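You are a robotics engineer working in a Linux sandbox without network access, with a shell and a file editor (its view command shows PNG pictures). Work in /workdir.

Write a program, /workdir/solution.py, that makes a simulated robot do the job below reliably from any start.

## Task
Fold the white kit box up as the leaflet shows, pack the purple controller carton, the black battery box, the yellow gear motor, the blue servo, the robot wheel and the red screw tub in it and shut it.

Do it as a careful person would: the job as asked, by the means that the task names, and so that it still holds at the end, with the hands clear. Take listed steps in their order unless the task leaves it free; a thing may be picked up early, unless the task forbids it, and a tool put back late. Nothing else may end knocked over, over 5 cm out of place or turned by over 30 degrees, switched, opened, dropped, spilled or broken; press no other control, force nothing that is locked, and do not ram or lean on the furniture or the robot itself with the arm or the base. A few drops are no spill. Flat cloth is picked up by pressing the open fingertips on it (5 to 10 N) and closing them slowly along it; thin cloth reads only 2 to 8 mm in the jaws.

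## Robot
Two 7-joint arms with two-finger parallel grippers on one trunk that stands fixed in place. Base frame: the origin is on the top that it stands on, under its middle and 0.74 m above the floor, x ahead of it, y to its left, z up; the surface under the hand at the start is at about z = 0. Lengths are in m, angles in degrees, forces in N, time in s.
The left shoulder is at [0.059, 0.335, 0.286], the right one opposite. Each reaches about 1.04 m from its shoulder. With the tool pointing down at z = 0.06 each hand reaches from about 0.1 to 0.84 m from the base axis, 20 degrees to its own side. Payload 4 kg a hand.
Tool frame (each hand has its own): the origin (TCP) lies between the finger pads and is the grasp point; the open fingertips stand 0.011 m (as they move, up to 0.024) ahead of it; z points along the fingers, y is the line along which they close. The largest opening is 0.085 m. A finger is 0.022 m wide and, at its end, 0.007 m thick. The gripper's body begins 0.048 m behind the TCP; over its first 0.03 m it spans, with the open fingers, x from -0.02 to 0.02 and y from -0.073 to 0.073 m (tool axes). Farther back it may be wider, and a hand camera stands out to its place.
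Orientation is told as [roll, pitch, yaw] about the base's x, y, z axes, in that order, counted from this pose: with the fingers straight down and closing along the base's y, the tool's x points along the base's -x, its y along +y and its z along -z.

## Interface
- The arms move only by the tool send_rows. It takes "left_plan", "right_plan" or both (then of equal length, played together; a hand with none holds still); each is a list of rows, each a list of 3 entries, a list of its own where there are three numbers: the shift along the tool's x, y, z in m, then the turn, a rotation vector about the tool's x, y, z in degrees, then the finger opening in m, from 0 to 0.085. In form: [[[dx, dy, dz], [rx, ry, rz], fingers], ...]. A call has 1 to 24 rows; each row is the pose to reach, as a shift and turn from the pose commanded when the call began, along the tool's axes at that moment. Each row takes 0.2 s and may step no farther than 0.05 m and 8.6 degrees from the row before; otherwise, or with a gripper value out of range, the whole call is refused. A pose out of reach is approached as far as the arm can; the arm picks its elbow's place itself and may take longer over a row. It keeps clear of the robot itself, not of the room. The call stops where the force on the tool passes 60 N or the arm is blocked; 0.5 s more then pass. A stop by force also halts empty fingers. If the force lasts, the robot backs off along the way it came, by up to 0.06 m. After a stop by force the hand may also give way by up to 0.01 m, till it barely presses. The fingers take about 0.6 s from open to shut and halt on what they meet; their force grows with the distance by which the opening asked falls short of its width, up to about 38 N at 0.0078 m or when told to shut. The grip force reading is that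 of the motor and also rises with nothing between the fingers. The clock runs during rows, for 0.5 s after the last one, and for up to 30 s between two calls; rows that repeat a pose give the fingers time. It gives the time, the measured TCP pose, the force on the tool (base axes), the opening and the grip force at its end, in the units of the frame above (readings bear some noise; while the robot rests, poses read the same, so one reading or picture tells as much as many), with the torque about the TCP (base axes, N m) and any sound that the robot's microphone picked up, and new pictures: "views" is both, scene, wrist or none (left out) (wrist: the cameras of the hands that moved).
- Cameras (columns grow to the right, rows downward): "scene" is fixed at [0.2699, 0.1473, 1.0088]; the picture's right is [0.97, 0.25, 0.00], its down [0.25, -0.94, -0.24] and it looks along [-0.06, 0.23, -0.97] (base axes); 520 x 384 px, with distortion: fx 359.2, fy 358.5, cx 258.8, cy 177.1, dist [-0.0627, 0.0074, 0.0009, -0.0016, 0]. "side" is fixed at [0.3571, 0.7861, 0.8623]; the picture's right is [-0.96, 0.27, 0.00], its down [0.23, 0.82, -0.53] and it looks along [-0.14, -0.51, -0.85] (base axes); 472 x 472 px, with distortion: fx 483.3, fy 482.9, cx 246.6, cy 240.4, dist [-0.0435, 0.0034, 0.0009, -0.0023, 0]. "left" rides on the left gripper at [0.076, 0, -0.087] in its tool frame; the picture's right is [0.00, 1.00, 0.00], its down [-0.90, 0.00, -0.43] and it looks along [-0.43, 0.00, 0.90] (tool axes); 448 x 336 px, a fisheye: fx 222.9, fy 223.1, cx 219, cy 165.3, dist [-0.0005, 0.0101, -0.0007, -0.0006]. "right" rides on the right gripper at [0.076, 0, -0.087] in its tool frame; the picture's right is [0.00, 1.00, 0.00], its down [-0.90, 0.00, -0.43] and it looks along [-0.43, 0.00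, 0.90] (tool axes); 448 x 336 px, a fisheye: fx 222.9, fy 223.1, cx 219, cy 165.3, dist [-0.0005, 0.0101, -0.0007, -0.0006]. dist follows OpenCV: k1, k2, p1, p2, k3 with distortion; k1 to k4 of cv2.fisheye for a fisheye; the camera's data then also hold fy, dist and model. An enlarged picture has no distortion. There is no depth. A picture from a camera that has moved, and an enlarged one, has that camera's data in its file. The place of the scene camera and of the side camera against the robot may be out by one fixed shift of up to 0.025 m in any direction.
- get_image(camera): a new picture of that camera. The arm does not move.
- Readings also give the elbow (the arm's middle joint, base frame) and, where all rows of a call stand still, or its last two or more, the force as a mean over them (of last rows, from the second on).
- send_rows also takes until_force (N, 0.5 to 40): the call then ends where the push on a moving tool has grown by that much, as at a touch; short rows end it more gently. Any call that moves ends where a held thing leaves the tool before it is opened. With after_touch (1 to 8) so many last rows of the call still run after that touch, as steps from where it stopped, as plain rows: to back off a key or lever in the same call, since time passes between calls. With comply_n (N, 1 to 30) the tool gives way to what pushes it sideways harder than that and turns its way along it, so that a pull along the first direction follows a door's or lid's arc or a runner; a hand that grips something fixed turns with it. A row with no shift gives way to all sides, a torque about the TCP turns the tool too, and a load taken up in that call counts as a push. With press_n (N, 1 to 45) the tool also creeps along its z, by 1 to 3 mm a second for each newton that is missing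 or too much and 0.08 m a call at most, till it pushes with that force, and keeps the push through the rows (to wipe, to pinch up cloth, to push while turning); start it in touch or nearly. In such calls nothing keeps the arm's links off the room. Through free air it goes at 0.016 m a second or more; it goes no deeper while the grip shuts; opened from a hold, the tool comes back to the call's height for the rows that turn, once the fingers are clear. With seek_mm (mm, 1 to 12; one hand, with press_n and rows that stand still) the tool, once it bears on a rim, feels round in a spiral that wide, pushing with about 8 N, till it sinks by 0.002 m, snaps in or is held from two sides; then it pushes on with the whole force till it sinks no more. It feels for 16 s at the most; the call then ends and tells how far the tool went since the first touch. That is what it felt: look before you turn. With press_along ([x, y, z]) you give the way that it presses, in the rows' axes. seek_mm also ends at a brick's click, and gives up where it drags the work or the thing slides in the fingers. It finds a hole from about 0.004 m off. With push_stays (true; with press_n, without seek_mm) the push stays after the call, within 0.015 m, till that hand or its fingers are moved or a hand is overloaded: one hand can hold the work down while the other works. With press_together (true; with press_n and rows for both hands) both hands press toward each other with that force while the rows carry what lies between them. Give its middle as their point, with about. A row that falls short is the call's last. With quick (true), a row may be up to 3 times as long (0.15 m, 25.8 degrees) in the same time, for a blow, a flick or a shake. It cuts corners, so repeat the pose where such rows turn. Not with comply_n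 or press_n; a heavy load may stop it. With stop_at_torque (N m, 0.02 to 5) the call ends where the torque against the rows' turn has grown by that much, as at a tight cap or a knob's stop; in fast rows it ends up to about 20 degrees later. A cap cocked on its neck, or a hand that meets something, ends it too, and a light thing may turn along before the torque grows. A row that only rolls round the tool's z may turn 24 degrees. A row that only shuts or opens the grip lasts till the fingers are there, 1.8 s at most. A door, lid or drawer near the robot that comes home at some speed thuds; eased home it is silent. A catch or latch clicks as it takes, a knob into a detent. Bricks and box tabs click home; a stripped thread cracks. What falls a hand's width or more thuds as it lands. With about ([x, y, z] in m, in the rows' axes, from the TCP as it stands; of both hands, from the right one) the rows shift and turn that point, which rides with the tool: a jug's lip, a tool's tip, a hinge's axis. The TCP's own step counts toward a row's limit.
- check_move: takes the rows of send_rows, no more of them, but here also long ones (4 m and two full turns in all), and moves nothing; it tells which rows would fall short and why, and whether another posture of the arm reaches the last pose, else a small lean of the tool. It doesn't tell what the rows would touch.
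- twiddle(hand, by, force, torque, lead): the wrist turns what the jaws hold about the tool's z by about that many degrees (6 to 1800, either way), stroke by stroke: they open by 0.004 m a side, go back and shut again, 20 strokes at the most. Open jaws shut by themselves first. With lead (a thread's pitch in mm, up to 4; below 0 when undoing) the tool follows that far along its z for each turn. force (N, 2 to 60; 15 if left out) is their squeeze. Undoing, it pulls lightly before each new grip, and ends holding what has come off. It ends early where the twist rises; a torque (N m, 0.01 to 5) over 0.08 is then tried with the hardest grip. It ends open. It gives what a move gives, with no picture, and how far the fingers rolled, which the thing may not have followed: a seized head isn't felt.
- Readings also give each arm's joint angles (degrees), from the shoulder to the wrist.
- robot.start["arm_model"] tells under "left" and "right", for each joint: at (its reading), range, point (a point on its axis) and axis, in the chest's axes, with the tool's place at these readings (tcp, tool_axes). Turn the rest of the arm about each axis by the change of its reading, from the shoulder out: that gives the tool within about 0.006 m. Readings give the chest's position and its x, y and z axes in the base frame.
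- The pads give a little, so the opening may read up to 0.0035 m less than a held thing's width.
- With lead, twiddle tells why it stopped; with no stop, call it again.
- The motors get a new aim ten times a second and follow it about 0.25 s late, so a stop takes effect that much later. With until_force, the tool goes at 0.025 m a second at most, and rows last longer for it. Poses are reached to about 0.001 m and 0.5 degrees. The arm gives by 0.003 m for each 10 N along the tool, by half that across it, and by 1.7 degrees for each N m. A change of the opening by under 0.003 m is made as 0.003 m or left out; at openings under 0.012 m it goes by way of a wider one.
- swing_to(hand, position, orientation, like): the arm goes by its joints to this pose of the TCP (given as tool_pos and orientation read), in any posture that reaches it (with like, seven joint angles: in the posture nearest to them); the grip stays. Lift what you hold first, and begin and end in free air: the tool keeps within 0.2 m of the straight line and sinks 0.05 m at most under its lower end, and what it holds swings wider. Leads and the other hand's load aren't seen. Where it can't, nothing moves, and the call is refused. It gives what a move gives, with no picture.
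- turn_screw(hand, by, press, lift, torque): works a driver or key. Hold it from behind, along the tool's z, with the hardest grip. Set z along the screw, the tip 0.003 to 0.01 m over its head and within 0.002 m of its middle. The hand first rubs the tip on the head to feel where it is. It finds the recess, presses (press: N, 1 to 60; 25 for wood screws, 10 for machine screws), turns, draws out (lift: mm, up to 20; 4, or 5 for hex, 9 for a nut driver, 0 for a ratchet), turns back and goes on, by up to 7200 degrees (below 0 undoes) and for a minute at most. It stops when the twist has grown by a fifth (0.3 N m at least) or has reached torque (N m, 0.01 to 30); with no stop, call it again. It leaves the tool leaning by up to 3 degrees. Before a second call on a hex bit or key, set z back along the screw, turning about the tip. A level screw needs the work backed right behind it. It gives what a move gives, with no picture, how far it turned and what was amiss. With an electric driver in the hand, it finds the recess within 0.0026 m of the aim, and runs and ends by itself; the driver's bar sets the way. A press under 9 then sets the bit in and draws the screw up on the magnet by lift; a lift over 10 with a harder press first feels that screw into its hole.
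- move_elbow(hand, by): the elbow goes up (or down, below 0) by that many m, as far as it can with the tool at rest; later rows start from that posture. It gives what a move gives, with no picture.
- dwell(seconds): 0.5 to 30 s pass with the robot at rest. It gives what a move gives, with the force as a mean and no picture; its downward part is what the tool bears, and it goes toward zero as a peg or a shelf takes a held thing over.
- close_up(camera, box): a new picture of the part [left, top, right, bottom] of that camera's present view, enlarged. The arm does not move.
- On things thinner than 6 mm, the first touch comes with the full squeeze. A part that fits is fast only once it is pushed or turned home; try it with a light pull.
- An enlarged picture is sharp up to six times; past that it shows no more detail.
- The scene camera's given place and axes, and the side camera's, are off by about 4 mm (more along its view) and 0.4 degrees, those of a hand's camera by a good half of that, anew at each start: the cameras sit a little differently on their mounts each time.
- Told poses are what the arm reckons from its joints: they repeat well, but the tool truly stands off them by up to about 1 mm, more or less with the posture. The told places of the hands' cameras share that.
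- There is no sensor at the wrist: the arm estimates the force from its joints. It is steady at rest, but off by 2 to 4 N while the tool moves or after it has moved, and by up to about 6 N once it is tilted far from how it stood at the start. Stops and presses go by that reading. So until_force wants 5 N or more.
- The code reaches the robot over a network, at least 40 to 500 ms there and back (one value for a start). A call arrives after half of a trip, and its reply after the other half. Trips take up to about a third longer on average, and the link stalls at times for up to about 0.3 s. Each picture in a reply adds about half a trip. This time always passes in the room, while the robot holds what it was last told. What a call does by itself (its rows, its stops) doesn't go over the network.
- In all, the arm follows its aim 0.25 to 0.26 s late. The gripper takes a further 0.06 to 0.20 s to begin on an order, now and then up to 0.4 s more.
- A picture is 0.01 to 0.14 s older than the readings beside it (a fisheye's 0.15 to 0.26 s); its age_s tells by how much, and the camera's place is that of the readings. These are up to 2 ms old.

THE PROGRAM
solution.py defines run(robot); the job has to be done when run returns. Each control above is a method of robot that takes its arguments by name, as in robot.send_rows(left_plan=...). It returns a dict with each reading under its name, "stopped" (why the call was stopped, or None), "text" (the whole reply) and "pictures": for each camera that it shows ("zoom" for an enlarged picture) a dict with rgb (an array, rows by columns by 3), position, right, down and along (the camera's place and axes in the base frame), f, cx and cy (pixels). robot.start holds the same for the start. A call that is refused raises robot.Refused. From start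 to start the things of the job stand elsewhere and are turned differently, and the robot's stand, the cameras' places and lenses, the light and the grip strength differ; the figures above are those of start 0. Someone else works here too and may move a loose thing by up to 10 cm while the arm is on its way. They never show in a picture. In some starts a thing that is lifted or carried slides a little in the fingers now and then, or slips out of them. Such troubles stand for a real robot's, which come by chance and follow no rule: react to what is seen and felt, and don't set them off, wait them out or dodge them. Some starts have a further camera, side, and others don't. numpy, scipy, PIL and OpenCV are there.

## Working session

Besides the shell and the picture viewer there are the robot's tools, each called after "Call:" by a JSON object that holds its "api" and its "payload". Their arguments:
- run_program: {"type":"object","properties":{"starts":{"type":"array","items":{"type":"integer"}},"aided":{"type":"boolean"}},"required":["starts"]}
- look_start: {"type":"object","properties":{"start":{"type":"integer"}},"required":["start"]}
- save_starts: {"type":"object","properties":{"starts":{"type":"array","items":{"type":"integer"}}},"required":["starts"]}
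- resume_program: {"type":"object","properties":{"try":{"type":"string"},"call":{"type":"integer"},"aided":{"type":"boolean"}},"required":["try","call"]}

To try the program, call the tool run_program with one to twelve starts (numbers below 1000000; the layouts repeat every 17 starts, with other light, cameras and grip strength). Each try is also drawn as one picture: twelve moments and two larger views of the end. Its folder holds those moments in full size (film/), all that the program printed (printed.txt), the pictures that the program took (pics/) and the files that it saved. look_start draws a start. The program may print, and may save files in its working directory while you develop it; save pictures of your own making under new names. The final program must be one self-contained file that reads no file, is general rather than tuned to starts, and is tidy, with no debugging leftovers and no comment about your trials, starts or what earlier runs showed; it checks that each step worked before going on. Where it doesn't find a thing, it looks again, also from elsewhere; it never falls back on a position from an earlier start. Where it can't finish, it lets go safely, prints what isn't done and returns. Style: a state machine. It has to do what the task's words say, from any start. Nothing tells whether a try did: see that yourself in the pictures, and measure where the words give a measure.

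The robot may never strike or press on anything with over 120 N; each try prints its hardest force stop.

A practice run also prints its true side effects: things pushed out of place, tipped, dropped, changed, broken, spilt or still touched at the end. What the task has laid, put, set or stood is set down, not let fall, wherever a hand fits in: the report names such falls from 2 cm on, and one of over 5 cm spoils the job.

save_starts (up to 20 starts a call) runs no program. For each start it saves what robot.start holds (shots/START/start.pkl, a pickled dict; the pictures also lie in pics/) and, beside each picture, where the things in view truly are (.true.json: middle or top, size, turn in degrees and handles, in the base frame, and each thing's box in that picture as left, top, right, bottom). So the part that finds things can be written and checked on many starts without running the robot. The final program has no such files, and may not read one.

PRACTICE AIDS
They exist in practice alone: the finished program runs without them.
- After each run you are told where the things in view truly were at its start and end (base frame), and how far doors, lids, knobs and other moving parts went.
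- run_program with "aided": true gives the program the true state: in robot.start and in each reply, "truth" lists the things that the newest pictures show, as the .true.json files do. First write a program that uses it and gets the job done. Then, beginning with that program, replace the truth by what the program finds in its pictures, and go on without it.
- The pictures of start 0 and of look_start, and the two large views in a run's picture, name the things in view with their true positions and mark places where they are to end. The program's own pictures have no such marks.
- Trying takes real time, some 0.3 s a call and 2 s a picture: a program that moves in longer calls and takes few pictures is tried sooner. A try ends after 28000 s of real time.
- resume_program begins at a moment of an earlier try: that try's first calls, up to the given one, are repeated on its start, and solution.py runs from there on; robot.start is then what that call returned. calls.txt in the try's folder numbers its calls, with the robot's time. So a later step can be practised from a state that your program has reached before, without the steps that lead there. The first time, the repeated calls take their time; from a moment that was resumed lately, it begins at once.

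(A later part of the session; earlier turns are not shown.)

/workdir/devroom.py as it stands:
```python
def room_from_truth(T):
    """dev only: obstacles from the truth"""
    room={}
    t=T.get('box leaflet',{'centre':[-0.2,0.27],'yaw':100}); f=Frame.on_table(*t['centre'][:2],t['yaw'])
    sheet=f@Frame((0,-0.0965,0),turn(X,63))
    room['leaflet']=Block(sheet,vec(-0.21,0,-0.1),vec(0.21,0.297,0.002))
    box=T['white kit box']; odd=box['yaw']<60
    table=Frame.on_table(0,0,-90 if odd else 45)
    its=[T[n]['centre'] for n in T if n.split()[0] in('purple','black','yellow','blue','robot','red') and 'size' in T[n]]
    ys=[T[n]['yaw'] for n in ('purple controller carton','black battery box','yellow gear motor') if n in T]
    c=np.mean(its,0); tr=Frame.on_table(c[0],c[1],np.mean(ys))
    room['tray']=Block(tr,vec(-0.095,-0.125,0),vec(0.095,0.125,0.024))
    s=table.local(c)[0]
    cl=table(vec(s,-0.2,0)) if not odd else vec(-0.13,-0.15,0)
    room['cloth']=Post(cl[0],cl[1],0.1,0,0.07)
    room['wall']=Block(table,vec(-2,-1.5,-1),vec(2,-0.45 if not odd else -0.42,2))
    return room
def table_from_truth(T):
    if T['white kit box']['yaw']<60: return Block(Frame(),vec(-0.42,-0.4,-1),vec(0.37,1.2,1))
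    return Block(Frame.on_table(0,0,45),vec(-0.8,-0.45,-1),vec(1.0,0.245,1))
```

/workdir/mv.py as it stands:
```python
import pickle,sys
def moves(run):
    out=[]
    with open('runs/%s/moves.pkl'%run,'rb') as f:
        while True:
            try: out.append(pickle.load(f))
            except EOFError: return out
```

```bash
cd /workdir && cat m1.py | head -30; python3 m1.py runs/067_start97 304 313 | cut -c1-200; python3 m1.py runs/067_start97 335 363 | cut -c1-200
```

```text
# m1.py run c0 c1 : tips (box frame) and forces after each move
import sys
from ld import *
from mv import moves
run,c0,c1=sys.argv[1],int(sys.argv[2]),int(sys.argv[3])
snaps=sorted(int(f.split('_')[-1][:-2]) for f in glob.glob(f'runs/{run}/snap_*.z'))
j=offline(run,max(s for s in snaps if s<=c0)); b=j.box
print('box',b.origin,b.yaw,'table dist of corners',j.eyes.table.distance(rim_points(b,j.folds)*(1,1,0)).max())
for n,k,kw,r in moves(run):
    if c0<=n<=c1:
        j.hands.reading.update(r); s=''
        for h in HANDS:
            q=j.hands.pose(h); tip=b.local(q.position+tip_ahead(q.width)*q.axes[:,2])
            s+=' %s%s w%.1f F%s'%(h[0],(tip*1000).round().astype(int),q.width*1000,(j.hands.force(h)@b.axes).round().astype(int))
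        gap=gap_between(j.hands.spheres('left'),j.hands.spheres('right'),ARM_RADII)[0]
        room=[round(1000*clearance(j.planner.room,j.hands.spheres(h)[:,len(HAND_RADII):],LIMB_RADII)[0]) for h in HANDS]
        print(n,k[:4],[x[0] for x in kw if 'plan' in x] or kw['hand'][0],len(kw.get('left_plan',kw.get('right_plan',[]))),s,'gap%d'%(gap*1000),room,(r.get('stopped') or '')[:40],r.get('heard',''))Traceback (most recent call last):
  File "/workdir/m1.py", line 7, in <module>
    j=offline(run,max(s for s in snaps if s<=c0)); b=j.box
                  ~~~^^^^^^^^^^^^^^^^^^^^^^^^^^^
ValueError: max() iterable argument is empty
Traceback (most recent call last):
  File "/workdir/m1.py", line 7, in <module>
    j=offline(run,max(s for s in snaps if s<=c0)); b=j.box
                  ~~~^^^^^^^^^^^^^^^^^^^^^^^^^^^
ValueError: max() iterable argument is empty
```

```bash
cd /workdir && ./F.sh 067 start94 | cut -c1-400; grep -n "move\|SLIDE" runs/067_start94/log.txt | cut -c1-150 | head -60; cat src/39*.py
```

```text
# runs/067_start94 
  NO SIDE
 survey:@0 slide:@27 slide:@41 ls@55 slide:@73 rs@84 lbe@102 slide:@119 lfe@128 rbe@152 slide:@173 rfe@185 fw@201 slide:@216 slide:@226 iw@235 lock:@245 
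  sound click, click
 lw@260 slide:@278 tf@292 rw@307 slide:@324 slide:@335 
  move None
 bw@335 seek:@352 +bbb@358 
  ?item box left True err -6.2,-26.4,0
  stopped send_rows stopped in row 3 (left hand): the force on the tool changed by as much as was asked; the commanded pose now lies on the row's line, as far along as the tool got
 seek:@366 +bbb@371 
  ?item box left True err 2.3,-1.6,-12
  ?item box left True err 0.5,-3.0,-29
 +ygm@390 +rw@408 slide:@426 +bs@435 +rst@453 +pcc@472 
  stopped send_rows stopped in row 4 (left hand): the force on the tool changed by as much as was asked; the commanded pose now lies on the row's line, as far along as the tool got
 count:@490 slide:@494 
  move None
 slide:@494 l@503 
  stopped send_rows stopped in row 3 (right hand): the held thing left the tool; the commanded pose is now the measured one
  The box is folded, packed and shut.
  END t=978
5:SLIDE left side t=50 call=27 
6:     move ('right', {}, 4, array([0.179, 0.218]), 144)
11:SLIDE left side t=64 call=41 
12:     move ('right', {}, 3, array([0.17 , 0.208]), 144)
22:   -> OK ls=85/86 lfe=-37/-36 lbe=-37/-39 pinch None moved 1,0  votes [-13581 -14657 -12595  -8082  -4025  -3940      0]
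23:SLIDE right side t=111 call=73 
24:     move ('right', {'wall': 'left side'}, 16, array([0.054, 0.198]), 179)
32:   -> OK rs=86/85 rfe=-38/-36 rbe=-37/-39 pinch None moved 0,0  votes [-11914 -10207  -7145  -4566  -1362   -686      0]
38:   -> OK lbe=88/95 pinch 0.0068 moved 1,-1  votes [-241 -241 -329 -235 -235 -241    0]
39:SLIDE left front ear t=204 call=119 
40:     move ('right', {'wall': 'right side'}, 11, array([0.027, 0.173]), 143)
48:   -> OK lfe=88/94 lbe=88/94 pinch 0.0064 moved 1,1  votes [-441 -264 -349 -307 -331 -241    0]
54:   -> OK lbe=88/94 rbe=91/94 pinch 0.0077 moved 1,1  votes [-1811 -1936 -1683  -991  -788  -389     0]
55:SLIDE right front ear t=317 call=173 
56:     move ('right', {'wall': 'left side'}, 21, array([0.116, 0.175]), 105)
64:   -> OK rfe=88/92 pinch 0.0064 moved 2,0  votes [-5220 -4503 -2537  -628  -527  -201     0]
70:   -> OK fw=34/40 wt=46/33 iw=5/8 pinch None moved 1,0  votes [-16748 -16610 -14478  -5032      0]
71:SLIDE inner wall t=395 call=216 
72:     move ('right', {'wall': 'left side'}, 9, array([0.115, 0.14 ]), 74)
76:SLIDE inner wall t=426 call=226 
77:     move ('right', {'wall': 'right side'}, 3, array([0.126, 0.131]), 69)
87:   -> OK fw=92/90 wt=90/96 iw=90/83 pinch None moved 1,0  votes [-16164 -11299  -6587      0]
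93:   -> OK lw=91/92 pinch None moved 1,0  votes [-6230 -5985 -4029 -1416  -833     0]
94:SLIDE right wing t=527 call=278 
95:     move ('left', {'wall': 'front wall'}, 22, array([0.277, 0.28 ]), 144)
103:   -> OK tf=62/63 pinch None moved 2,1  votes [-6036 -5261 -3908 -1962     0]
109:   -> OK rw=91/92 pinch None moved 1,0  votes [-6561 -6455 -4673 -1912 -1156     0]
110:SLIDE back wall t=622 call=324 
111:     move ('right', {'wall': 'left side'}, 4, array([0.231, 0.275]), 150)
114:SLIDE back wall t=643 call=335 
115:     move None
121:   -> OK bw=29/? ld=-2/4 pinch None moved 1,0  votes [-5599     0 -7869 -2892]
153:SLIDE purple controller carton t=788 call=426 
154:     move ('left', {'wall': 'front wall'}, 4, array([0.274, 0.283]), 145)
184:SLIDE lid t=896 call=494 
185:     move None
186:SLIDE lid t=896 call=494 
187:     move ('left', {'wall': 'left side'}, 7, array([0.36 , 0.357]), 135)
197:   -> OK bw=89/? ld=87/92 tf=88/88 pinch None moved 1,1  votes [-29064 -14513  -5713  -4429  -2002  -1241   -428      0]
# ---------------------------------------------------------------- the room

LEAFLET_SLOPE = Frame((0, -0.0965, 0), turn(X, 63))
LEAFLET = Shape([("card", LEAFLET_SLOPE(slab(-0.21, 0.21, y, y + 0.0495))) for y in np.arange(6) * 0.0495]
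                + [("card", slab(-0.21, 0.21, -0.0965, 0.0965, 0.002))])
TRAY = Shape([("grey", slab(-0.095, 0.095, -0.125, 0.125, 0.008))])
SERVO_OUTLINE = np.c_[[-16, 16, 20, 16, -8, -16, -20], [-17, -17, 4, 10, 14.5, 11, 4], np.zeros(7)] / 1000
MOTOR_BODY = [("yellow", slab(-0.0155, end, -0.011, 0.011, z)) for end, z in ((0.003, 0.003), (0.009, 0.013), (0.0155, 0.022))]
LETTERS = np.stack(np.meshgrid(np.linspace(-0.021, 0.021, 24), np.linspace(-0.008, 0.008, 10), [0.02]), -1)[:, :, 0]
ON_ITS_SIDE = Frame(Z * 0.021, turn(X, 90))
LOOKS = {
    "purple controller carton": [Shape(prism("purple", slab(-0.027, 0.027, -0.017, 0.017), 0.018))],
    "black battery box": [Shape(prism(paint, slab(-0.026, 0.026, -0.014, 0.014), 0.017), LETTERS) for paint in BLACKS],
    "yellow gear motor": [Shape(MOTOR_BODY + [("charcoal", slab(0.03, 0.036, -0.008, 0.008, 0.02))])],
    "blue servo": [Shape(prism("blue", SERVO_OUTLINE, 0.016) + [("card", slab(-0.013, 0.013, -0.014, 0.001, 0.019))])],
    "robot wheel": [Shape([("orange", disc(0.015, 0.021))])],
    "red screw tub": [Shape([("red", disc(0.0185, z)) for z in (0.018, 0.022)]),
                      Shape([("red", ON_ITS_SIDE(disc(0.0185, z))) for z in (-0.003, 0, 0.003)])],
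}
MAP_STEP = 0.005
MAP_TICKS = np.arange(-1.3, 1.3, MAP_STEP)
MAP_GRID = np.stack(np.meshgrid(MAP_TICKS, MAP_TICKS, [0.0]), -1)[:, :, 0]


def table_map(views):
    """The cells of the map where some view shows the bare table."""
    bare = np.zeros(MAP_GRID.shape[:2], bool)
    for view in views:
        offsets = MAP_GRID - view.frame.origin
        steep = np.linalg.norm(offsets, axis=-1) < 3.6 * view.frame.origin[2]
        bare |= (view.sample(view.green, view.pixels(MAP_GRID)) > 0.5) & steep & (offsets @ view.frame.axes[:, 2] > 0)
    return ndimage.binary_opening(bare, np.ones((2, 2)))


def table_block(bare):
    """The table as the narrowest rectangle round its bare cells and the robot's feet."""
    regions = ndimage.label(ndimage.binary_dilation(ndimage.binary_opening(bare, np.ones((5, 5))), iterations=45))[0]
    cells = MAP_GRID[bare & (regions == np.bincount(regions[bare & (regions > 0)]).argmax())][::3]
    frames = [Frame.on_table(0, 0, yaw) for yaw in np.arange(0, 180, 0.5)]
    frame = min(frames, key=lambda f: np.ptp(np.percentile(cells @ f.axes[:, 1], (0.3, 99.7))))
    feet = frame.local([(x, y, 0) for x, y in ARM_FOOT.values()])
    low, high = np.percentile(frame.local(cells), (0.2, 99.8), 0)
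    return Block(frame, np.minimum(low, feet.min(0) - 0.1 * X) - Z, np.maximum(high, feet.max(0) + 0.1 * X) + Z)


class Heaps:
    """An obstacle: whatever lies on some cells of the map, taken to be of one height."""

    def __init__(self, cells, top):
        self.top = top
        self.field = ((ndimage.distance_transform_edt(~cells) - ndimage.distance_transform_edt(cells)) * MAP_STEP
                      if cells.any() else np.ones(cells.shape))

    def distance(self, points):
        cells = np.clip((points[..., :2] - MAP_TICKS[0]) / MAP_STEP + 0.5, 0, len(MAP_TICKS) - 1).astype(int)
        a, b = self.field[cells[..., 1], cells[..., 0]], points[..., 2] - self.top
        return np.hypot(np.maximum(a, 0), np.maximum(b, 0)) + np.minimum(np.maximum(a, b), 0)


def map_cells(outlines):
    cells = np.zeros(MAP_GRID.shape[:2], np.uint8)
    for outline in outlines:
        cv2.fillPoly(cells, [np.int32((outline[:, :2] - MAP_TICKS[0]) / MAP_STEP + 0.5)], 1)
    return cells > 0


def walls_round(table, leaflet, tray):
    """The table stands in a corner: one wall is behind the leaflet, the other at the end away from the tray."""
    back = np.sign(table.frame.axes[:, 1] @ leaflet.axes[:, 1])
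    far = -np.sign(table.frame.local(tray.origin)[0] - table.frame.local(leaflet.origin)[0])
    return {"back of the room": Block(table.frame, vec(-3, back * table.half[1], -3), vec(3, back * 3, 3)),
            "end of the room": Block(table.frame, vec(far * table.half[0], -3, -3), vec(far * 3, 3, 3))}


class Eyes:
    """Takes pictures and keeps what they show: the table, what stands on it, and the box."""

    def __init__(self, robot, hands):
        self.robot, self.hands, self.tracker, self.gains = robot, hands, Tracker(), {}
        self.fixed = [camera for camera in robot.start["pictures"] if camera not in HANDS]
        self.table = self.tray = self.leaflet = self.votes = None
        self.items = {}

    def view(self, camera, picture):
        gains = table_gains(picture["rgb"])
        gains = self.gains.get(camera, np.full(3, 1 / 210)) if gains is None else gains
        self.gains[camera] = (gains + self.gains.get(camera, gains)) / 2
        arms = [np.c_[self.hands.spheres(hand)[0], ARM_RADII] for hand in HANDS]
        view = View(camera, picture, self.gains[camera], np.concatenate([POLE_SPHERES, BASE_SPHERES, *arms]))
        self.tracker.aim(view)
        return view

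    def look(self, *cameras):
        return [self.view(camera, self.robot.get_image(camera=camera)["pictures"][camera]) for camera in cameras]

    def judge(self, views, *things):
        """A judge that is unsure of what lies past the table or on these things (shape, frame)."""
        outlines = [outline for shape, frame in things for outline in shape.placed(frame)]
        return Judge(views, lambda view: view.off(self.table) | (bool(outlines) and view.mask(outlines) > 0))

    def box_judge(self, views):
        return self.judge(views, (TRAY, self.tray), (LEAFLET, self.leaflet))

    def hiding_panels(self, view, place):
        """The panels of the box whose planes part a place from the camera."""
        frames, ends = panel_frames(self.tracker.box, self.tracker.folds), np.array([view.frame.origin, place + 0.01 * Z])
        return [(Shape([("card", rim)]), frames[name]) for name, rim in RIMS.items()
                if frames[name].local(ends)[:, 2].prod() < 0]

    def find_item(self, name, views, near, reach):
        """Look for a thing to pack in one view after the other, note where it is and tell whether it was seen."""
        for view in views:
            judge, rated = self.judge([view], *self.hiding_panels(view, near)), []
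            for shape in LOOKS[name]:
                frames = [judge.fit(shape, place) for place in judge.patches(shape)
                          if np.linalg.norm(place.origin - near) < reach]
                rated += [(judge.coverage(shape, frame), frame) for frame in frames]
            coverage, frame = max(rated, key=lambda pair: pair[0], default=(0, None))
            if coverage > (0.5 if np.linalg.norm(near - view.frame.origin) < 0.35 else 0.6):
                self.items[name] = frame
                return True
        return False

    def find_all(self, views):
        """Find the table, the tray with its things, the leaflet and the blank."""
        self.table, blank = table_block(table_map(views)), box_shape({})
        middle, across, judge = self.table.frame.origin, self.table.frame.axes[:, 1], self.judge(views)
        vivid = [place.origin for shape, *_ in LOOKS.values() if shape.paint in HUES for place in judge.patches(shape)]
        self.tray, pairs = judge.find(TRAY, *((np.median(vivid, 0), 0.15) if vivid else (middle, 0.8))), []

        def candidates(shape, *others):
            """A leaflet stands with its face to the table's middle."""
            frames = self.judge(views, (TRAY, self.tray), *others).candidates(shape, middle, 0.75, 6)
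            return sorted(frames, key=lambda f: shape is LEAFLET and (f.origin - middle) @ across * (f.axes[:, 1] @ across) < 0)

        for first, second in ((blank, LEAFLET), (LEAFLET, blank)):
            for frame in candidates(first)[:2 if first is blank else 1]:
                other = candidates(second, (first, frame))[0]
                both = Shape([("card", outline) for outline in first.placed(frame) + second.placed(other)])
                pairs.append((judge.score(both, Frame()), *((frame, other) if first is blank else (other, frame))))
        _, box, self.leaflet = max(pairs, key=lambda pair: pair[0])
        self.tracker = Tracker()
        self.tracker.put_box(self.box_judge(views).climb(blank, box, 0.004), 0.01)
        self.tracker.update(self.box_judge(views))
        for view in views:
            self.tracker.aim(view)

    def obstacles(self, views):
        """All that the arms and the card must keep off, from views in which the blank lies flat."""
        blank, bare = (box_shape({}), self.tracker.box), table_map(views)
        self.table = table_block(bare)
        self.leaflet = self.judge(views, (TRAY, self.tray), blank).climb(LEAFLET, self.leaflet, 0.008)
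        self.tray = self.judge(views, (LEAFLET, self.leaflet), blank).climb(TRAY, self.tray, 0.004)
        things = [blank, (TRAY, self.tray), (LEAFLET, self.leaflet)]
        shown = np.any([view.sample(1 - (view.robot | unsure).astype(np.float32), view.pixels(MAP_GRID)) > 0.9
                        for view, unsure in zip(views, self.judge(views, *things).unsure)], 0)
        known = map_cells([outline for shape, frame in things for outline in shape.placed(frame)])
        known |= clearance(STAND, MAP_GRID[:, :, None]) < 0.01
        other = ~bare & ~ndimage.binary_dilation(known) & (self.table.distance(MAP_GRID) < -0.015)
        heaps = ndimage.binary_opening(other & shown, np.ones((4, 4))) | ndimage.binary_opening(other, np.ones((14, 14)))
        return {"leaflet": Block(self.leaflet @ LEAFLET_SLOPE, vec(-0.21, 0, -0.1), vec(0.21, 0.297, 0.002)),
                "leaflet's foot": Block(self.leaflet, vec(-0.21, -0.0965, 0), vec(0.21, 0.0965, 0.004)),
                "tray": Block(self.tray, vec(-0.095, -0.125, 0), vec(0.095, 0.125, 0.024)),
                "heaps": Heaps(heaps, 0.08), **walls_round(self.table, self.leaflet, self.tray)}

    def expect(self, outcomes, head_start=1.0):
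        """Take the last of a step's outcomes to be so, till the votes of the pictures overtake it."""
        self.votes = np.r_[np.zeros(len(outcomes) - 1), head_start]
        self.tracker.put_folds(outcomes[-1], 7)

    def follow_box(self, views, outcomes=None, reach=0.16):
        """Update the box from new views and, after a step, weigh its outcomes: gives "seen", "unseen" or "lost"."""
        tracker, judge = self.tracker, self.box_judge(views)
        tracker.loosen(0.0003, 0.4)
        shapes = [box_shape({**tracker.folds, **outcome}) for outcome in outcomes or [{}]]
        votes = self.votes if outcomes else np.zeros(1)

        def tried(frame):
            for step in (0.006, 0.002):
                shape = shapes[np.argmax(votes + [judge.score(shape, frame) for shape in shapes])]
                frame = judge.climb(shape, frame, step)
            score, size = judge.tally(shape, frame)
            return score, size, frame, shape

        score, size, frame, shape = tried(tracker.box)
        if size > 600 and score < 0.9 * size:
            frames = judge.candidates(shape, frame.origin, reach, 8)
            others = map(tried, [frame for frame in frames if abs(wrap(frame.yaw - tracker.box.yaw)) < 100][:2])
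            score, size, frame, shape = max([(score + 0.02 * size, size, frame, shape), *others], key=lambda t: t[0])
        if size < 600 or score < 0.85 * size:
            return "unseen" if size < 600 else "lost"
        moved = np.linalg.norm(frame(FLOOR_CORNERS) - tracker.box(FLOOR_CORNERS), axis=1).max()
        if moved > 0.004 and score - judge.score(shape, tracker.box) > 0.015 * size:
            tracker.put_box(frame, 0.004)
        if outcomes:
            self.votes = votes + [judge.score(shape, frame) for shape in shapes]
            if votes.argmax() != self.votes.argmax():
                tracker.put_folds(outcomes[self.votes.argmax()], 7)
        return "seen" if tracker.update(judge) > 25 else "unseen"
```

View /workdir/runs/067_start94/film.png

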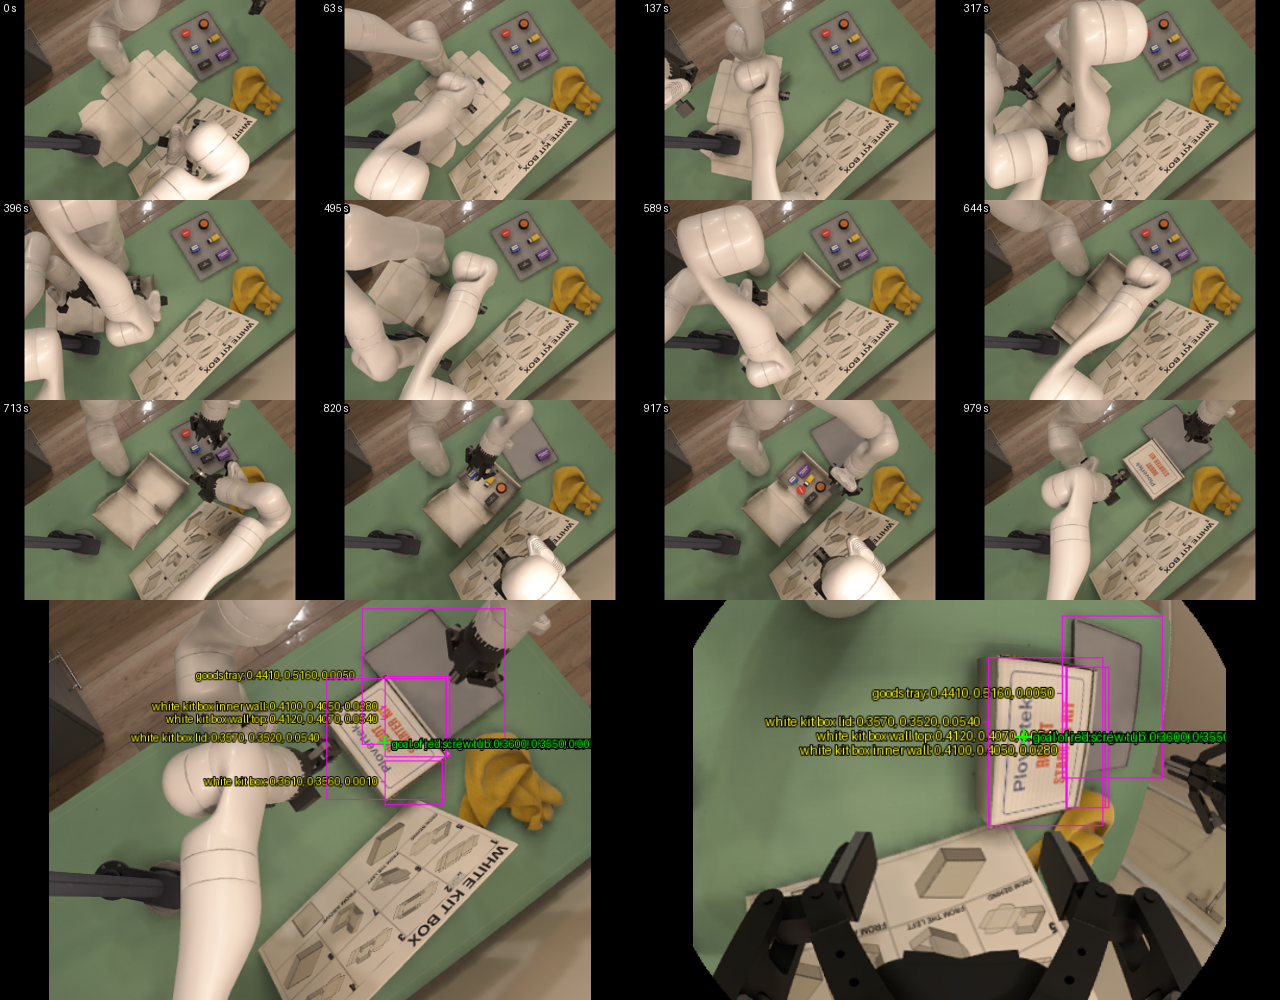

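```bash
cd /workdir && python3 m1.py 067_start97 304 313 | cut -c1-200; python3 m1.py 067_start97 335 363 | cut -c1-200; cat pic.py; cat ld.py
```

```text
box [0.1423 0.1622 0.    ] 61.428334151852276 table dist of corners 0.07055662713592853
305 swin r 0  l[-78 236 103] w0.0 F[ 0 -1 -1] r[  0 -73  99] w0.0 F[ 0  0 -2] gap117 [329, 42]  
306 send ['r'] 1  l[-78 236 103] w0.0 F[ 0 -1 -1] r[  0 -72 101] w36.0 F[ 0  0 -1] gap116 [329, 42]  
309 send ['r'] 13  l[-78 236 103] w0.0 F[ 0 -1 -1] r[ -1 -72  26] w6.5 F[ 0 -1 -1] gap116 [329, 32]  
310 send ['r'] 7  l[-78 236 103] w0.0 F[ 0 -1  0] r[  33 -105   26] w6.5 F[-1  1 -2] gap142 [329, 27]  
311 send ['r'] 4  l[-78 236 103] w0.0 F[ 0 -1  0] r[  32 -105  100] w36.4 F[-1 -1 -3] gap145 [329, 37]  
box [0.1817 0.1484 0.    ] 87.35764137187758 table dist of corners -0.012532515664936184
336 swin l 0  l[ 191 -221  371] w0.0 F[-2  1  0] r[  1 263 100] w0.0 F[0 0 0] gap105 [318, 24]  
337 swin r 0  l[ 191 -221  371] w0.0 F[-2  1  0] r[ -9 180 108] w0.0 F[-1  1 -2] gap82 [318, 33]  
338 swin r 0  l[ 191 -221  371] w0.0 F[-2  1  0] r[-13  46 112] w0.0 F[ 0  1 -2] gap46 [318, 39]  
339 swin r 0  l[ 191 -221  371] w0.0 F[-2  1  0] r[  0 -72  98] w0.0 F[-2 -1 -1] gap125 [318, 36]  
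340 send ['r'] 1  l[ 191 -220  371] w0.0 F[-2  1  0] r[  0 -73 101] w36.0 F[-2 -1 -1] gap126 [318, 37]  
343 send ['r'] 13  l[ 191 -221  371] w0.0 F[-2  1  0] r[  0 -72  26] w6.5 F[ 0  1 -2] gap137 [318, 27]  
344 send ['r'] 2  l[ 191 -221  371] w0.0 F[-2  1  0] r[ 24 -72  26] w6.5 F[-1  0 -2] gap121 [318, 24]  
345 send ['r'] 4  l[ 191 -221  371] w0.0 F[-2  1  0] r[ 23 -72 100] w36.4 F[-1  0 -3] gap109 [318, 33]  
348 send ['r'] 1  l[ 191 -220  371] w0.0 F[-2  1  0] r[ 24 -74 100] w36.4 F[-2  1 -2] gap106 [318, 33]  
351 send ['r'] 13  l[ 191 -221  371] w0.0 F[-2  1  0] r[ 24 -75  27] w6.5 F[-1  0 -2] gap123 [318, 24]  
352 send ['r'] 6  l[ 191 -221  371] w0.0 F[-2  1  0] r[-25 -59  26] w6.5 F[ 0  0 -1] gap145 [318, 31]  
353 send ['r'] 4  l[ 191 -221  371] w0.0 F[-2  1  0] r[-25 -59 101] w36.7 F[-1  0 -2] gap142 [318, 41]  
356 send ['r'] 1  l[ 191 -221  371] w0.0 F[-2  1  0] r[-24 -61 101] w36.7 F[-1  0 -2] gap142 [318, 41]  
359 send ['r'] 13  l[ 191 -221  371] w0.0 F[-2  1  0] r[-24 -61  26] w6.5 F[-1  0 -1] gap146 [318, 31]  
360 send ['r'] 6  l[ 191 -221  371] w0.0 F[-2  1  0] r[ 16 -87  26] w6.5 F[ 0  1 -2] gap129 [318, 24]  
361 send ['r'] 4  l[ 191 -221  371] w0.0 F[-2  1  0] r[ 16 -86 102] w36.4 F[-1  0 -2] gap106 [318, 33]  
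# pic.py out-cols run:call[:cam] ... : picture taken at a get_image call (or the next one after it)
import sys,glob,re,cv2,lib,os
def pics_of(run):
    calls=[l.split() for l in open(f'runs/{run}/calls.txt')]; ids=[int(c[0]) for c in calls if c[3]=='get_image']
    fs=sorted(f for f in glob.glob(f'runs/{run}/pics/*.png') if not os.path.basename(f).startswith('000'))
    return list(zip(ids,fs))
if __name__=='__main__':
    ims=[]
    for a in sys.argv[2:]:
        run,call,*cam=a.split(':'); run=os.path.basename(glob.glob(f'runs/{int(run.split("_")[0]):03d}_start{run.split("_")[1]}')[0])
        c,f=[(c,f) for c,f in pics_of(run) if c>=int(call) and (cam[0] in f if cam else 'left' in f or 'right' in f)][0]
        im=cv2.imread(f); sc=float(os.environ.get('SC',1)); im=cv2.resize(im,None,fx=sc,fy=sc,interpolation=cv2.INTER_AREA)
        ims.append(cv2.putText(im,'%s:%d'%(run[9:],c),(4,16),0,0.55,(0,255,255),1))
    cv2.imwrite('v/a.png',lib.grid(ims,int(sys.argv[1])))
import glob,sys,time
for f in sorted(glob.glob('/workdir/src/[12345]*.py'))+['/workdir/devroom.py']: exec(compile(open(f).read(),f,'exec'))
_print=print; exec(open('/workdir/dev.py').read()); print=log=_print
import lib,pickle
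class NoRobot:
    start={}; Refused=KeyError
def offline(run,call):
    return restore(Spy(NoRobot()),load_snap(open(f'/workdir/runs/{run}/snap_{call}.z','rb').read()))
def plot(j,boxes=(),title='',arms=True,things=None,table=None):
    g=MAP_GRID+Z*0.003; im=np.full(g.shape,255,np.uint8); im[(table or j.eyes.table).distance(g)<0]=(170,210,170)
    for n,o in list((things or j.planner.things).items())+[('s',s) for s in STAND]: im[o.distance(g)<0]={'heaps':(0,0,255),'tray':(90,90,90),'s':(0,0,0)}.get(n,(200,150,100))
    px=lambda p:np.int32((np.asarray(p)[...,:2]-MAP_TICKS[0])/MAP_STEP+.5)
    for k,(b,f) in enumerate(boxes or [(j.box,j.folds)]):
        fr=panel_frames(b,f)
        for n,p in PANELS.items(): cv2.polylines(im,[px(fr[n](p.outline))],True,[(120,0,120),(0,120,200),(0,140,0),(200,0,0)][k%4],1)
    if arms:
        for h in HANDS:
            s=j.hands.spheres(h)[0]; pts=px(np.array([j.planner.arms[h].shoulder,s[len(HAND_RADII)+5],s[16],s[0]])); cv2.polylines(im,[pts],False,(0,0,160),2)
    im=im[::-1][70:430,90:450].copy(); cv2.putText(im,title,(3,14),0,0.5,(0,0,0),1); return im
```

```bash
cd /workdir && ./F.sh 067 start98 | cut -c1-330 | head -30; tail -30 runs/067_start98/log.txt | cut -c1-250; sed -n 1,140p src/20*.py
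```

```text
# runs/067_start98 
  NO SIDE
 survey:@0 slide:@29 
  stopped send_rows stopped in row 3 (right hand): the force on the tool passed its limit at 60 N (the readings are from after the stop); the commanded pose is now the measured one
  left side: stopped in row 3 (right hand): the force on the tool passed its limit at 60 N (the readings are from after the stop); the commanded pose is now the measured one
 recover:@39 slide:@44 ls@58 slide:@76 rs@85 lfe@101 slide:@117 lbe@127 rfe@143 rbe@162 fw@180 slide:@195 slide:@208 iw@222 lock:@233 
  inner wall: a pose is out of reach
 recover:@235 
  inner wall: a pose is out of reach
 recover:@237 
  inner wall: a pose is out of reach
 recover:@239 
  inner wall: a pose is out of reach
 recover:@241 
  inner wall: a pose is out of reach
 recover:@243 
  inner wall: a pose is out of reach
 recover:@245 
  inner wall: a pose is out of reach
 recover:@246 
  inner wall: a pose is out of reach
 recover:@247 
  inner wall: a pose is out of reach
 recover:@248 
  inner wall: a pose is out of reach
 recover:@249 
  inner wall: a pose is out of reach
 recover:@250 
  inner wall: a pose is out of reach
 recover:@251 
LOCK inner wall t=462 call=233 
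inner wall: a pose is out of reach
RECOVER inner wall t=472 call=235 
inner wall: a pose is out of reach
RECOVER inner wall t=474 call=237 
inner wall: a pose is out of reach
RECOVER inner wall t=476 call=239 
inner wall: a pose is out of reach
RECOVER inner wall t=478 call=241 
inner wall: a pose is out of reach
RECOVER inner wall t=480 call=243 
inner wall: a pose is out of reach
RECOVER inner wall t=481 call=245 
inner wall: a pose is out of reach
RECOVER inner wall t=482 call=246 
inner wall: a pose is out of reach
RECOVER inner wall t=483 call=247 
inner wall: a pose is out of reach
RECOVER inner wall t=484 call=248 
inner wall: a pose is out of reach
RECOVER inner wall t=484 call=249 
inner wall: a pose is out of reach
RECOVER inner wall t=485 call=250 
inner wall: a pose is out of reach
RECOVER inner wall t=486 call=251 
inner wall: a pose is out of reach
RECOVER inner wall t=487 call=252 
GIVE_UP inner wall t=487 call=252 
Not done: inner wall, left wing, right wing, tuck flap, back wall, purple controller carton, black battery box, yellow gear motor, blue servo, robot wheel, red screw tub, lid
END t=493
# ---------------------------------------------------------------- arms and their planning

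UPPER_ARM, FOREARM, WRIST_TO_TCP = 0.4208, 0.3143, 0.3095
ARM_FOOT = {"left": (0.06, 0.33), "right": (0.06, -0.33)}
SHOULDER_Z = 0.286
JOINT_LIMITS = np.radians([175, 126, 175, 145, 175, 117, 175])
JOINT_GIVE, TOOL_GIVE = vec(1.1, 1.2, 0.75, 0.9, 0, 0, 0) / 1000, 0.00027
FINGER_HALF_WIDTH, FINGER_THICKNESS, WIDEST = 0.011, 0.007, 0.085
FAST, EASY, SLOW, CREEP = 0.04, 0.012, 0.005, 0.003
MAST = Frame((0, 0, 0.115), turn(Y, -15.6))
POLE = [Post(0, 0, 0.047, 0, 0.085), Block(MAST, vec(-0.019, -0.019, 0), vec(0.019, 0.022, 1.0)),
        Block(Frame(), vec(-0.115, -0.035, 0.07), vec(0.055, 0.03, 0.115))]
ARM_BASE = {hand: [Post(x, y, 0.049, 0, 0.2), Post(x, y, 0.068, 0.2, 0.335)] for hand, (x, y) in ARM_FOOT.items()}
STAND = POLE + ARM_BASE["left"] + ARM_BASE["right"]

# The hand and wrist as spheres in the tool's frame: x, y, z, radius.
HAND_BODY = np.array([
    (0, 0, -0.088, 0.036), (0, 0, -0.12, 0.041), (0, 0, -0.155, 0.042), (0, 0, -0.195, 0.042),
    (0, 0, -0.235, 0.043), (0, 0, -0.272, 0.046), (0, 0, -WRIST_TO_TCP, 0.056), (0.082, 0, -0.095, 0.024),
    (0.062, -0.028, -0.15, 0.023), (0.062, 0.028, -0.15, 0.023), (-0.046, 0, -0.108, 0.024)])
TIPS = 4
UPPER_STEPS, FORE_STEPS = np.linspace(0.25, 1, 6), np.linspace(0.18, 0.84, 5)
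LIMB_RADII = np.r_[0.07, 0.07, 0.06, 0.052, 0.052, 0.066, np.full(5, 0.048)]
HAND_RADII = np.r_[np.repeat([0.009, 0.011, 0.014, 0.019, 0.017], 2), HAND_BODY[:, 3]]
ARM_RADII = np.r_[HAND_RADII, LIMB_RADII]


def tip_ahead(width):
    """How far the fingertips stand ahead of the TCP at this opening."""
    sine = (width / 2 - 0.0057) / 0.0575
    return 0.011 + 0.0575 * (np.sqrt(1 - sine * sine) - 0.7654)


def hand_spheres(position, axes, width):
    """Centres of the hand's spheres; the first TIPS of them are the fingertips."""
    width = np.asarray(width, float)
    half, tip, opening = width / 2, tip_ahead(width), width / WIDEST
    finger = [(half + 0.002, tip - 0.009), (half + 0.004, tip - 0.024), (half + 0.013, tip - 0.042),
              (half * 0.6 + 0.024, tip - 0.062), (0.049 + 0.007 * opening, -0.064 - 0.02 * opening)]
    local = np.stack([np.stack([0 * y, s * y, z], -1) for y, z in finger for s in (-1, 1)], -2)
    body = np.broadcast_to(HAND_BODY[:, :3], width.shape + (len(HAND_BODY), 3))
    return np.concatenate([local, body], -2) @ np.swapaxes(axes, -1, -2) + position[..., None, :]


def limb_spheres(shoulder, elbow, wrist):
    upper = shoulder + UPPER_STEPS[:, None] * (elbow - shoulder)[..., None, :]
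    fore = elbow[..., None, :] + FORE_STEPS[:, None] * (wrist - elbow)[..., None, :]
    return np.concatenate([upper, fore], -2)


def gap_between(spheres, others, other_radii):
    """The least distance of each arm posture (spheres) from a cloud of other spheres."""
    a, b = spheres.reshape(-1, 3).astype(np.float32), others.reshape(-1, 3).astype(np.float32)
    squares = (a * a).sum(1)[:, None] + (b * b).sum(1) - 2 * a @ b.T
    reach = np.resize(other_radii, len(b)).astype(np.float32)
    nearest = (np.sqrt(np.maximum(squares, 0)) - reach).min(1)
    return (nearest.reshape(spheres.shape[:-1]) - ARM_RADII).min(-1)


def signed_angle(a, b, axis):
    return np.arctan2(dot(np.cross(a, b), axis), dot(a, b))


class Arm:
    """Kinematics of one arm."""

    def __init__(self, hand, start):
        model, chest = start["arm_model"][hand], np.array(start["chest position"])
        self.hand, self.shoulder = hand, vec(*ARM_FOOT[hand], SHOULDER_Z)
        self.zero, self.points = np.radians(model["at"]), np.array(model["point"]) + chest
        self.pivots, self.tcp = unit(np.array(model["axis"])), np.array(model["tcp"]) + chest
        self.tool = Rotation.from_matrix(np.array(model["tool_axes"]).T).as_matrix()
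        twist = -np.sign(self.pivots[0, 2])
        self.signs = vec(twist, 1, twist, 1, twist, 1, twist)

    def forward(self, joints):
        """TCP, tool axes and each joint's point and axis for rows of joint angles."""
        count = len(joints)
        axes, shift, points, pivots = np.tile(np.eye(3), (count, 1, 1)), np.zeros((count, 3)), [], []
        for point, pivot, angles in zip(self.points, self.pivots, (joints - self.zero).T):
            points.append(axes @ point + shift)
            pivots.append(axes @ pivot)
            axes = axes @ Rotation.from_rotvec(angles[:, None] * pivot).as_matrix()
            shift = points[-1] - axes @ point
        return axes @ self.tcp + shift, axes @ self.tool, np.stack(points, 1), np.stack(pivots, 1)

    def give(self, joints):
        """How far the tool yields for each newton (3 by 3) in this posture."""
        tcp, _, points, pivots = (a[0] for a in self.forward(joints[None]))
        levers = np.cross(pivots, tcp - points).T
        return (levers * JOINT_GIVE) @ levers.T + TOOL_GIVE * np.eye(3)

    def spheres(self, joints, width):
        position, axes, points, _ = self.forward(joints)
        return np.concatenate([hand_spheres(position, axes, np.full(len(joints), width)),
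                               limb_spheres(self.shoulder, points[:, 3], points[:, 5])], -2)

    def posture(self, wrist, axes, swivel):
        """Near joint angles and the elbow's place, for an elbow turned so far from its highest place."""
        span = np.linalg.norm(wrist - self.shoulder, axis=-1, keepdims=True)
        line, reach = unit(wrist - self.shoulder), np.clip(span, 0.15, UPPER_ARM + FOREARM - 1e-3)
        side = unit(np.cross(Z, line))
        out = np.cos(swivel)[..., None] * np.cross(line, side) + np.sin(swivel)[..., None] * side
        along = (UPPER_ARM ** 2 - FOREARM ** 2 + reach ** 2) / (2 * reach)
        elbow = self.shoulder + along * line + np.sqrt(np.maximum(UPPER_ARM ** 2 - along ** 2, 0)) * out
        upper, fore, tool = unit(elbow - self.shoulder), unit(wrist - elbow), axes[..., 2]
        pivot4 = unit(np.cross(upper, fore))
        pivot2, pivot6 = unit(np.cross(Z, upper)), unit(np.cross(fore, tool))
        pivot2 = pivot2 * np.where(dot(pivot2, pivot4) < -0.3, -1, 1)[..., None]
        pivot6 = pivot6 * np.where(dot(pivot6, pivot4) < -0.3, -1, 1)[..., None]
        return self.signs * np.stack([
            np.arctan2(pivot2[..., 0], pivot2[..., 1]), signed_angle(Z, upper, pivot2),
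            signed_angle(pivot2, pivot4, upper), signed_angle(upper, fore, pivot4),
            signed_angle(pivot4, pivot6, fore), signed_angle(fore, tool, pivot6),
            signed_angle(pivot6, -axes[..., 1], tool)], -1), elbow

    def inverse(self, position, axes, swivel):
        """For ways of poses: near joint angles, the limbs' spheres and the room left in the joints (as a length).

        The elbow drifts from its first swivel as it does in rows, where the joints move as little as they can."""
        wrist = position - axes[..., 2] * WRIST_TO_TCP
        joints, elbow = self.posture(wrist, axes, swivel)
        for _ in range(min(joints.shape[1] - 1, 2)):
            swing = wrap(self.posture(wrist, axes, swivel + 0.05)[0] - joints, 2 * np.pi) / 0.05
            swing, steps = (swing[:, 1:] + swing[:, :-1]) / 2, wrap(np.diff(joints, axis=1), 2 * np.pi)
            swivel = swivel + np.pad(np.cumsum(-dot(swing, steps) / dot(swing, swing), 1), ((0, 0), (1, 0)))
            joints, elbow = self.posture(wrist, axes, swivel)
        room = ((JOINT_LIMITS - np.abs(joints)) * (0.1, 0.1, 0.1, 0.2, 0.1, 0.15, 0.09)).min(-1)
        room = np.minimum(room, UPPER_ARM + FOREARM - 0.008 - np.linalg.norm(wrist - self.shoulder, axis=-1))
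        room = np.minimum(room, 0.1 * (joints[..., 5] * np.sign(joints[..., :1, 5]) - 0.2))
        return joints, limb_spheres(self.shoulder, elbow, wrist), room

    def refine(self, joints, position, axes):
        """The joint angles next to these that reach the pose exactly."""
        for _ in range(8):
            tcp, tool, points, pivots = (a[0] for a in self.forward(joints[None]))
            error = np.r_[position - tcp, 0.3 * Rotation.from_matrix(axes @ tool.T).as_rotvec()]
            jacobian = np.r_[np.cross(pivots, tcp - points).T, 0.3 * pivots.T]
            joints = joints + jacobian.T @ np.linalg.solve(jacobian @ jacobian.T + 2e-4 * np.eye(6), error)
        return joints
```

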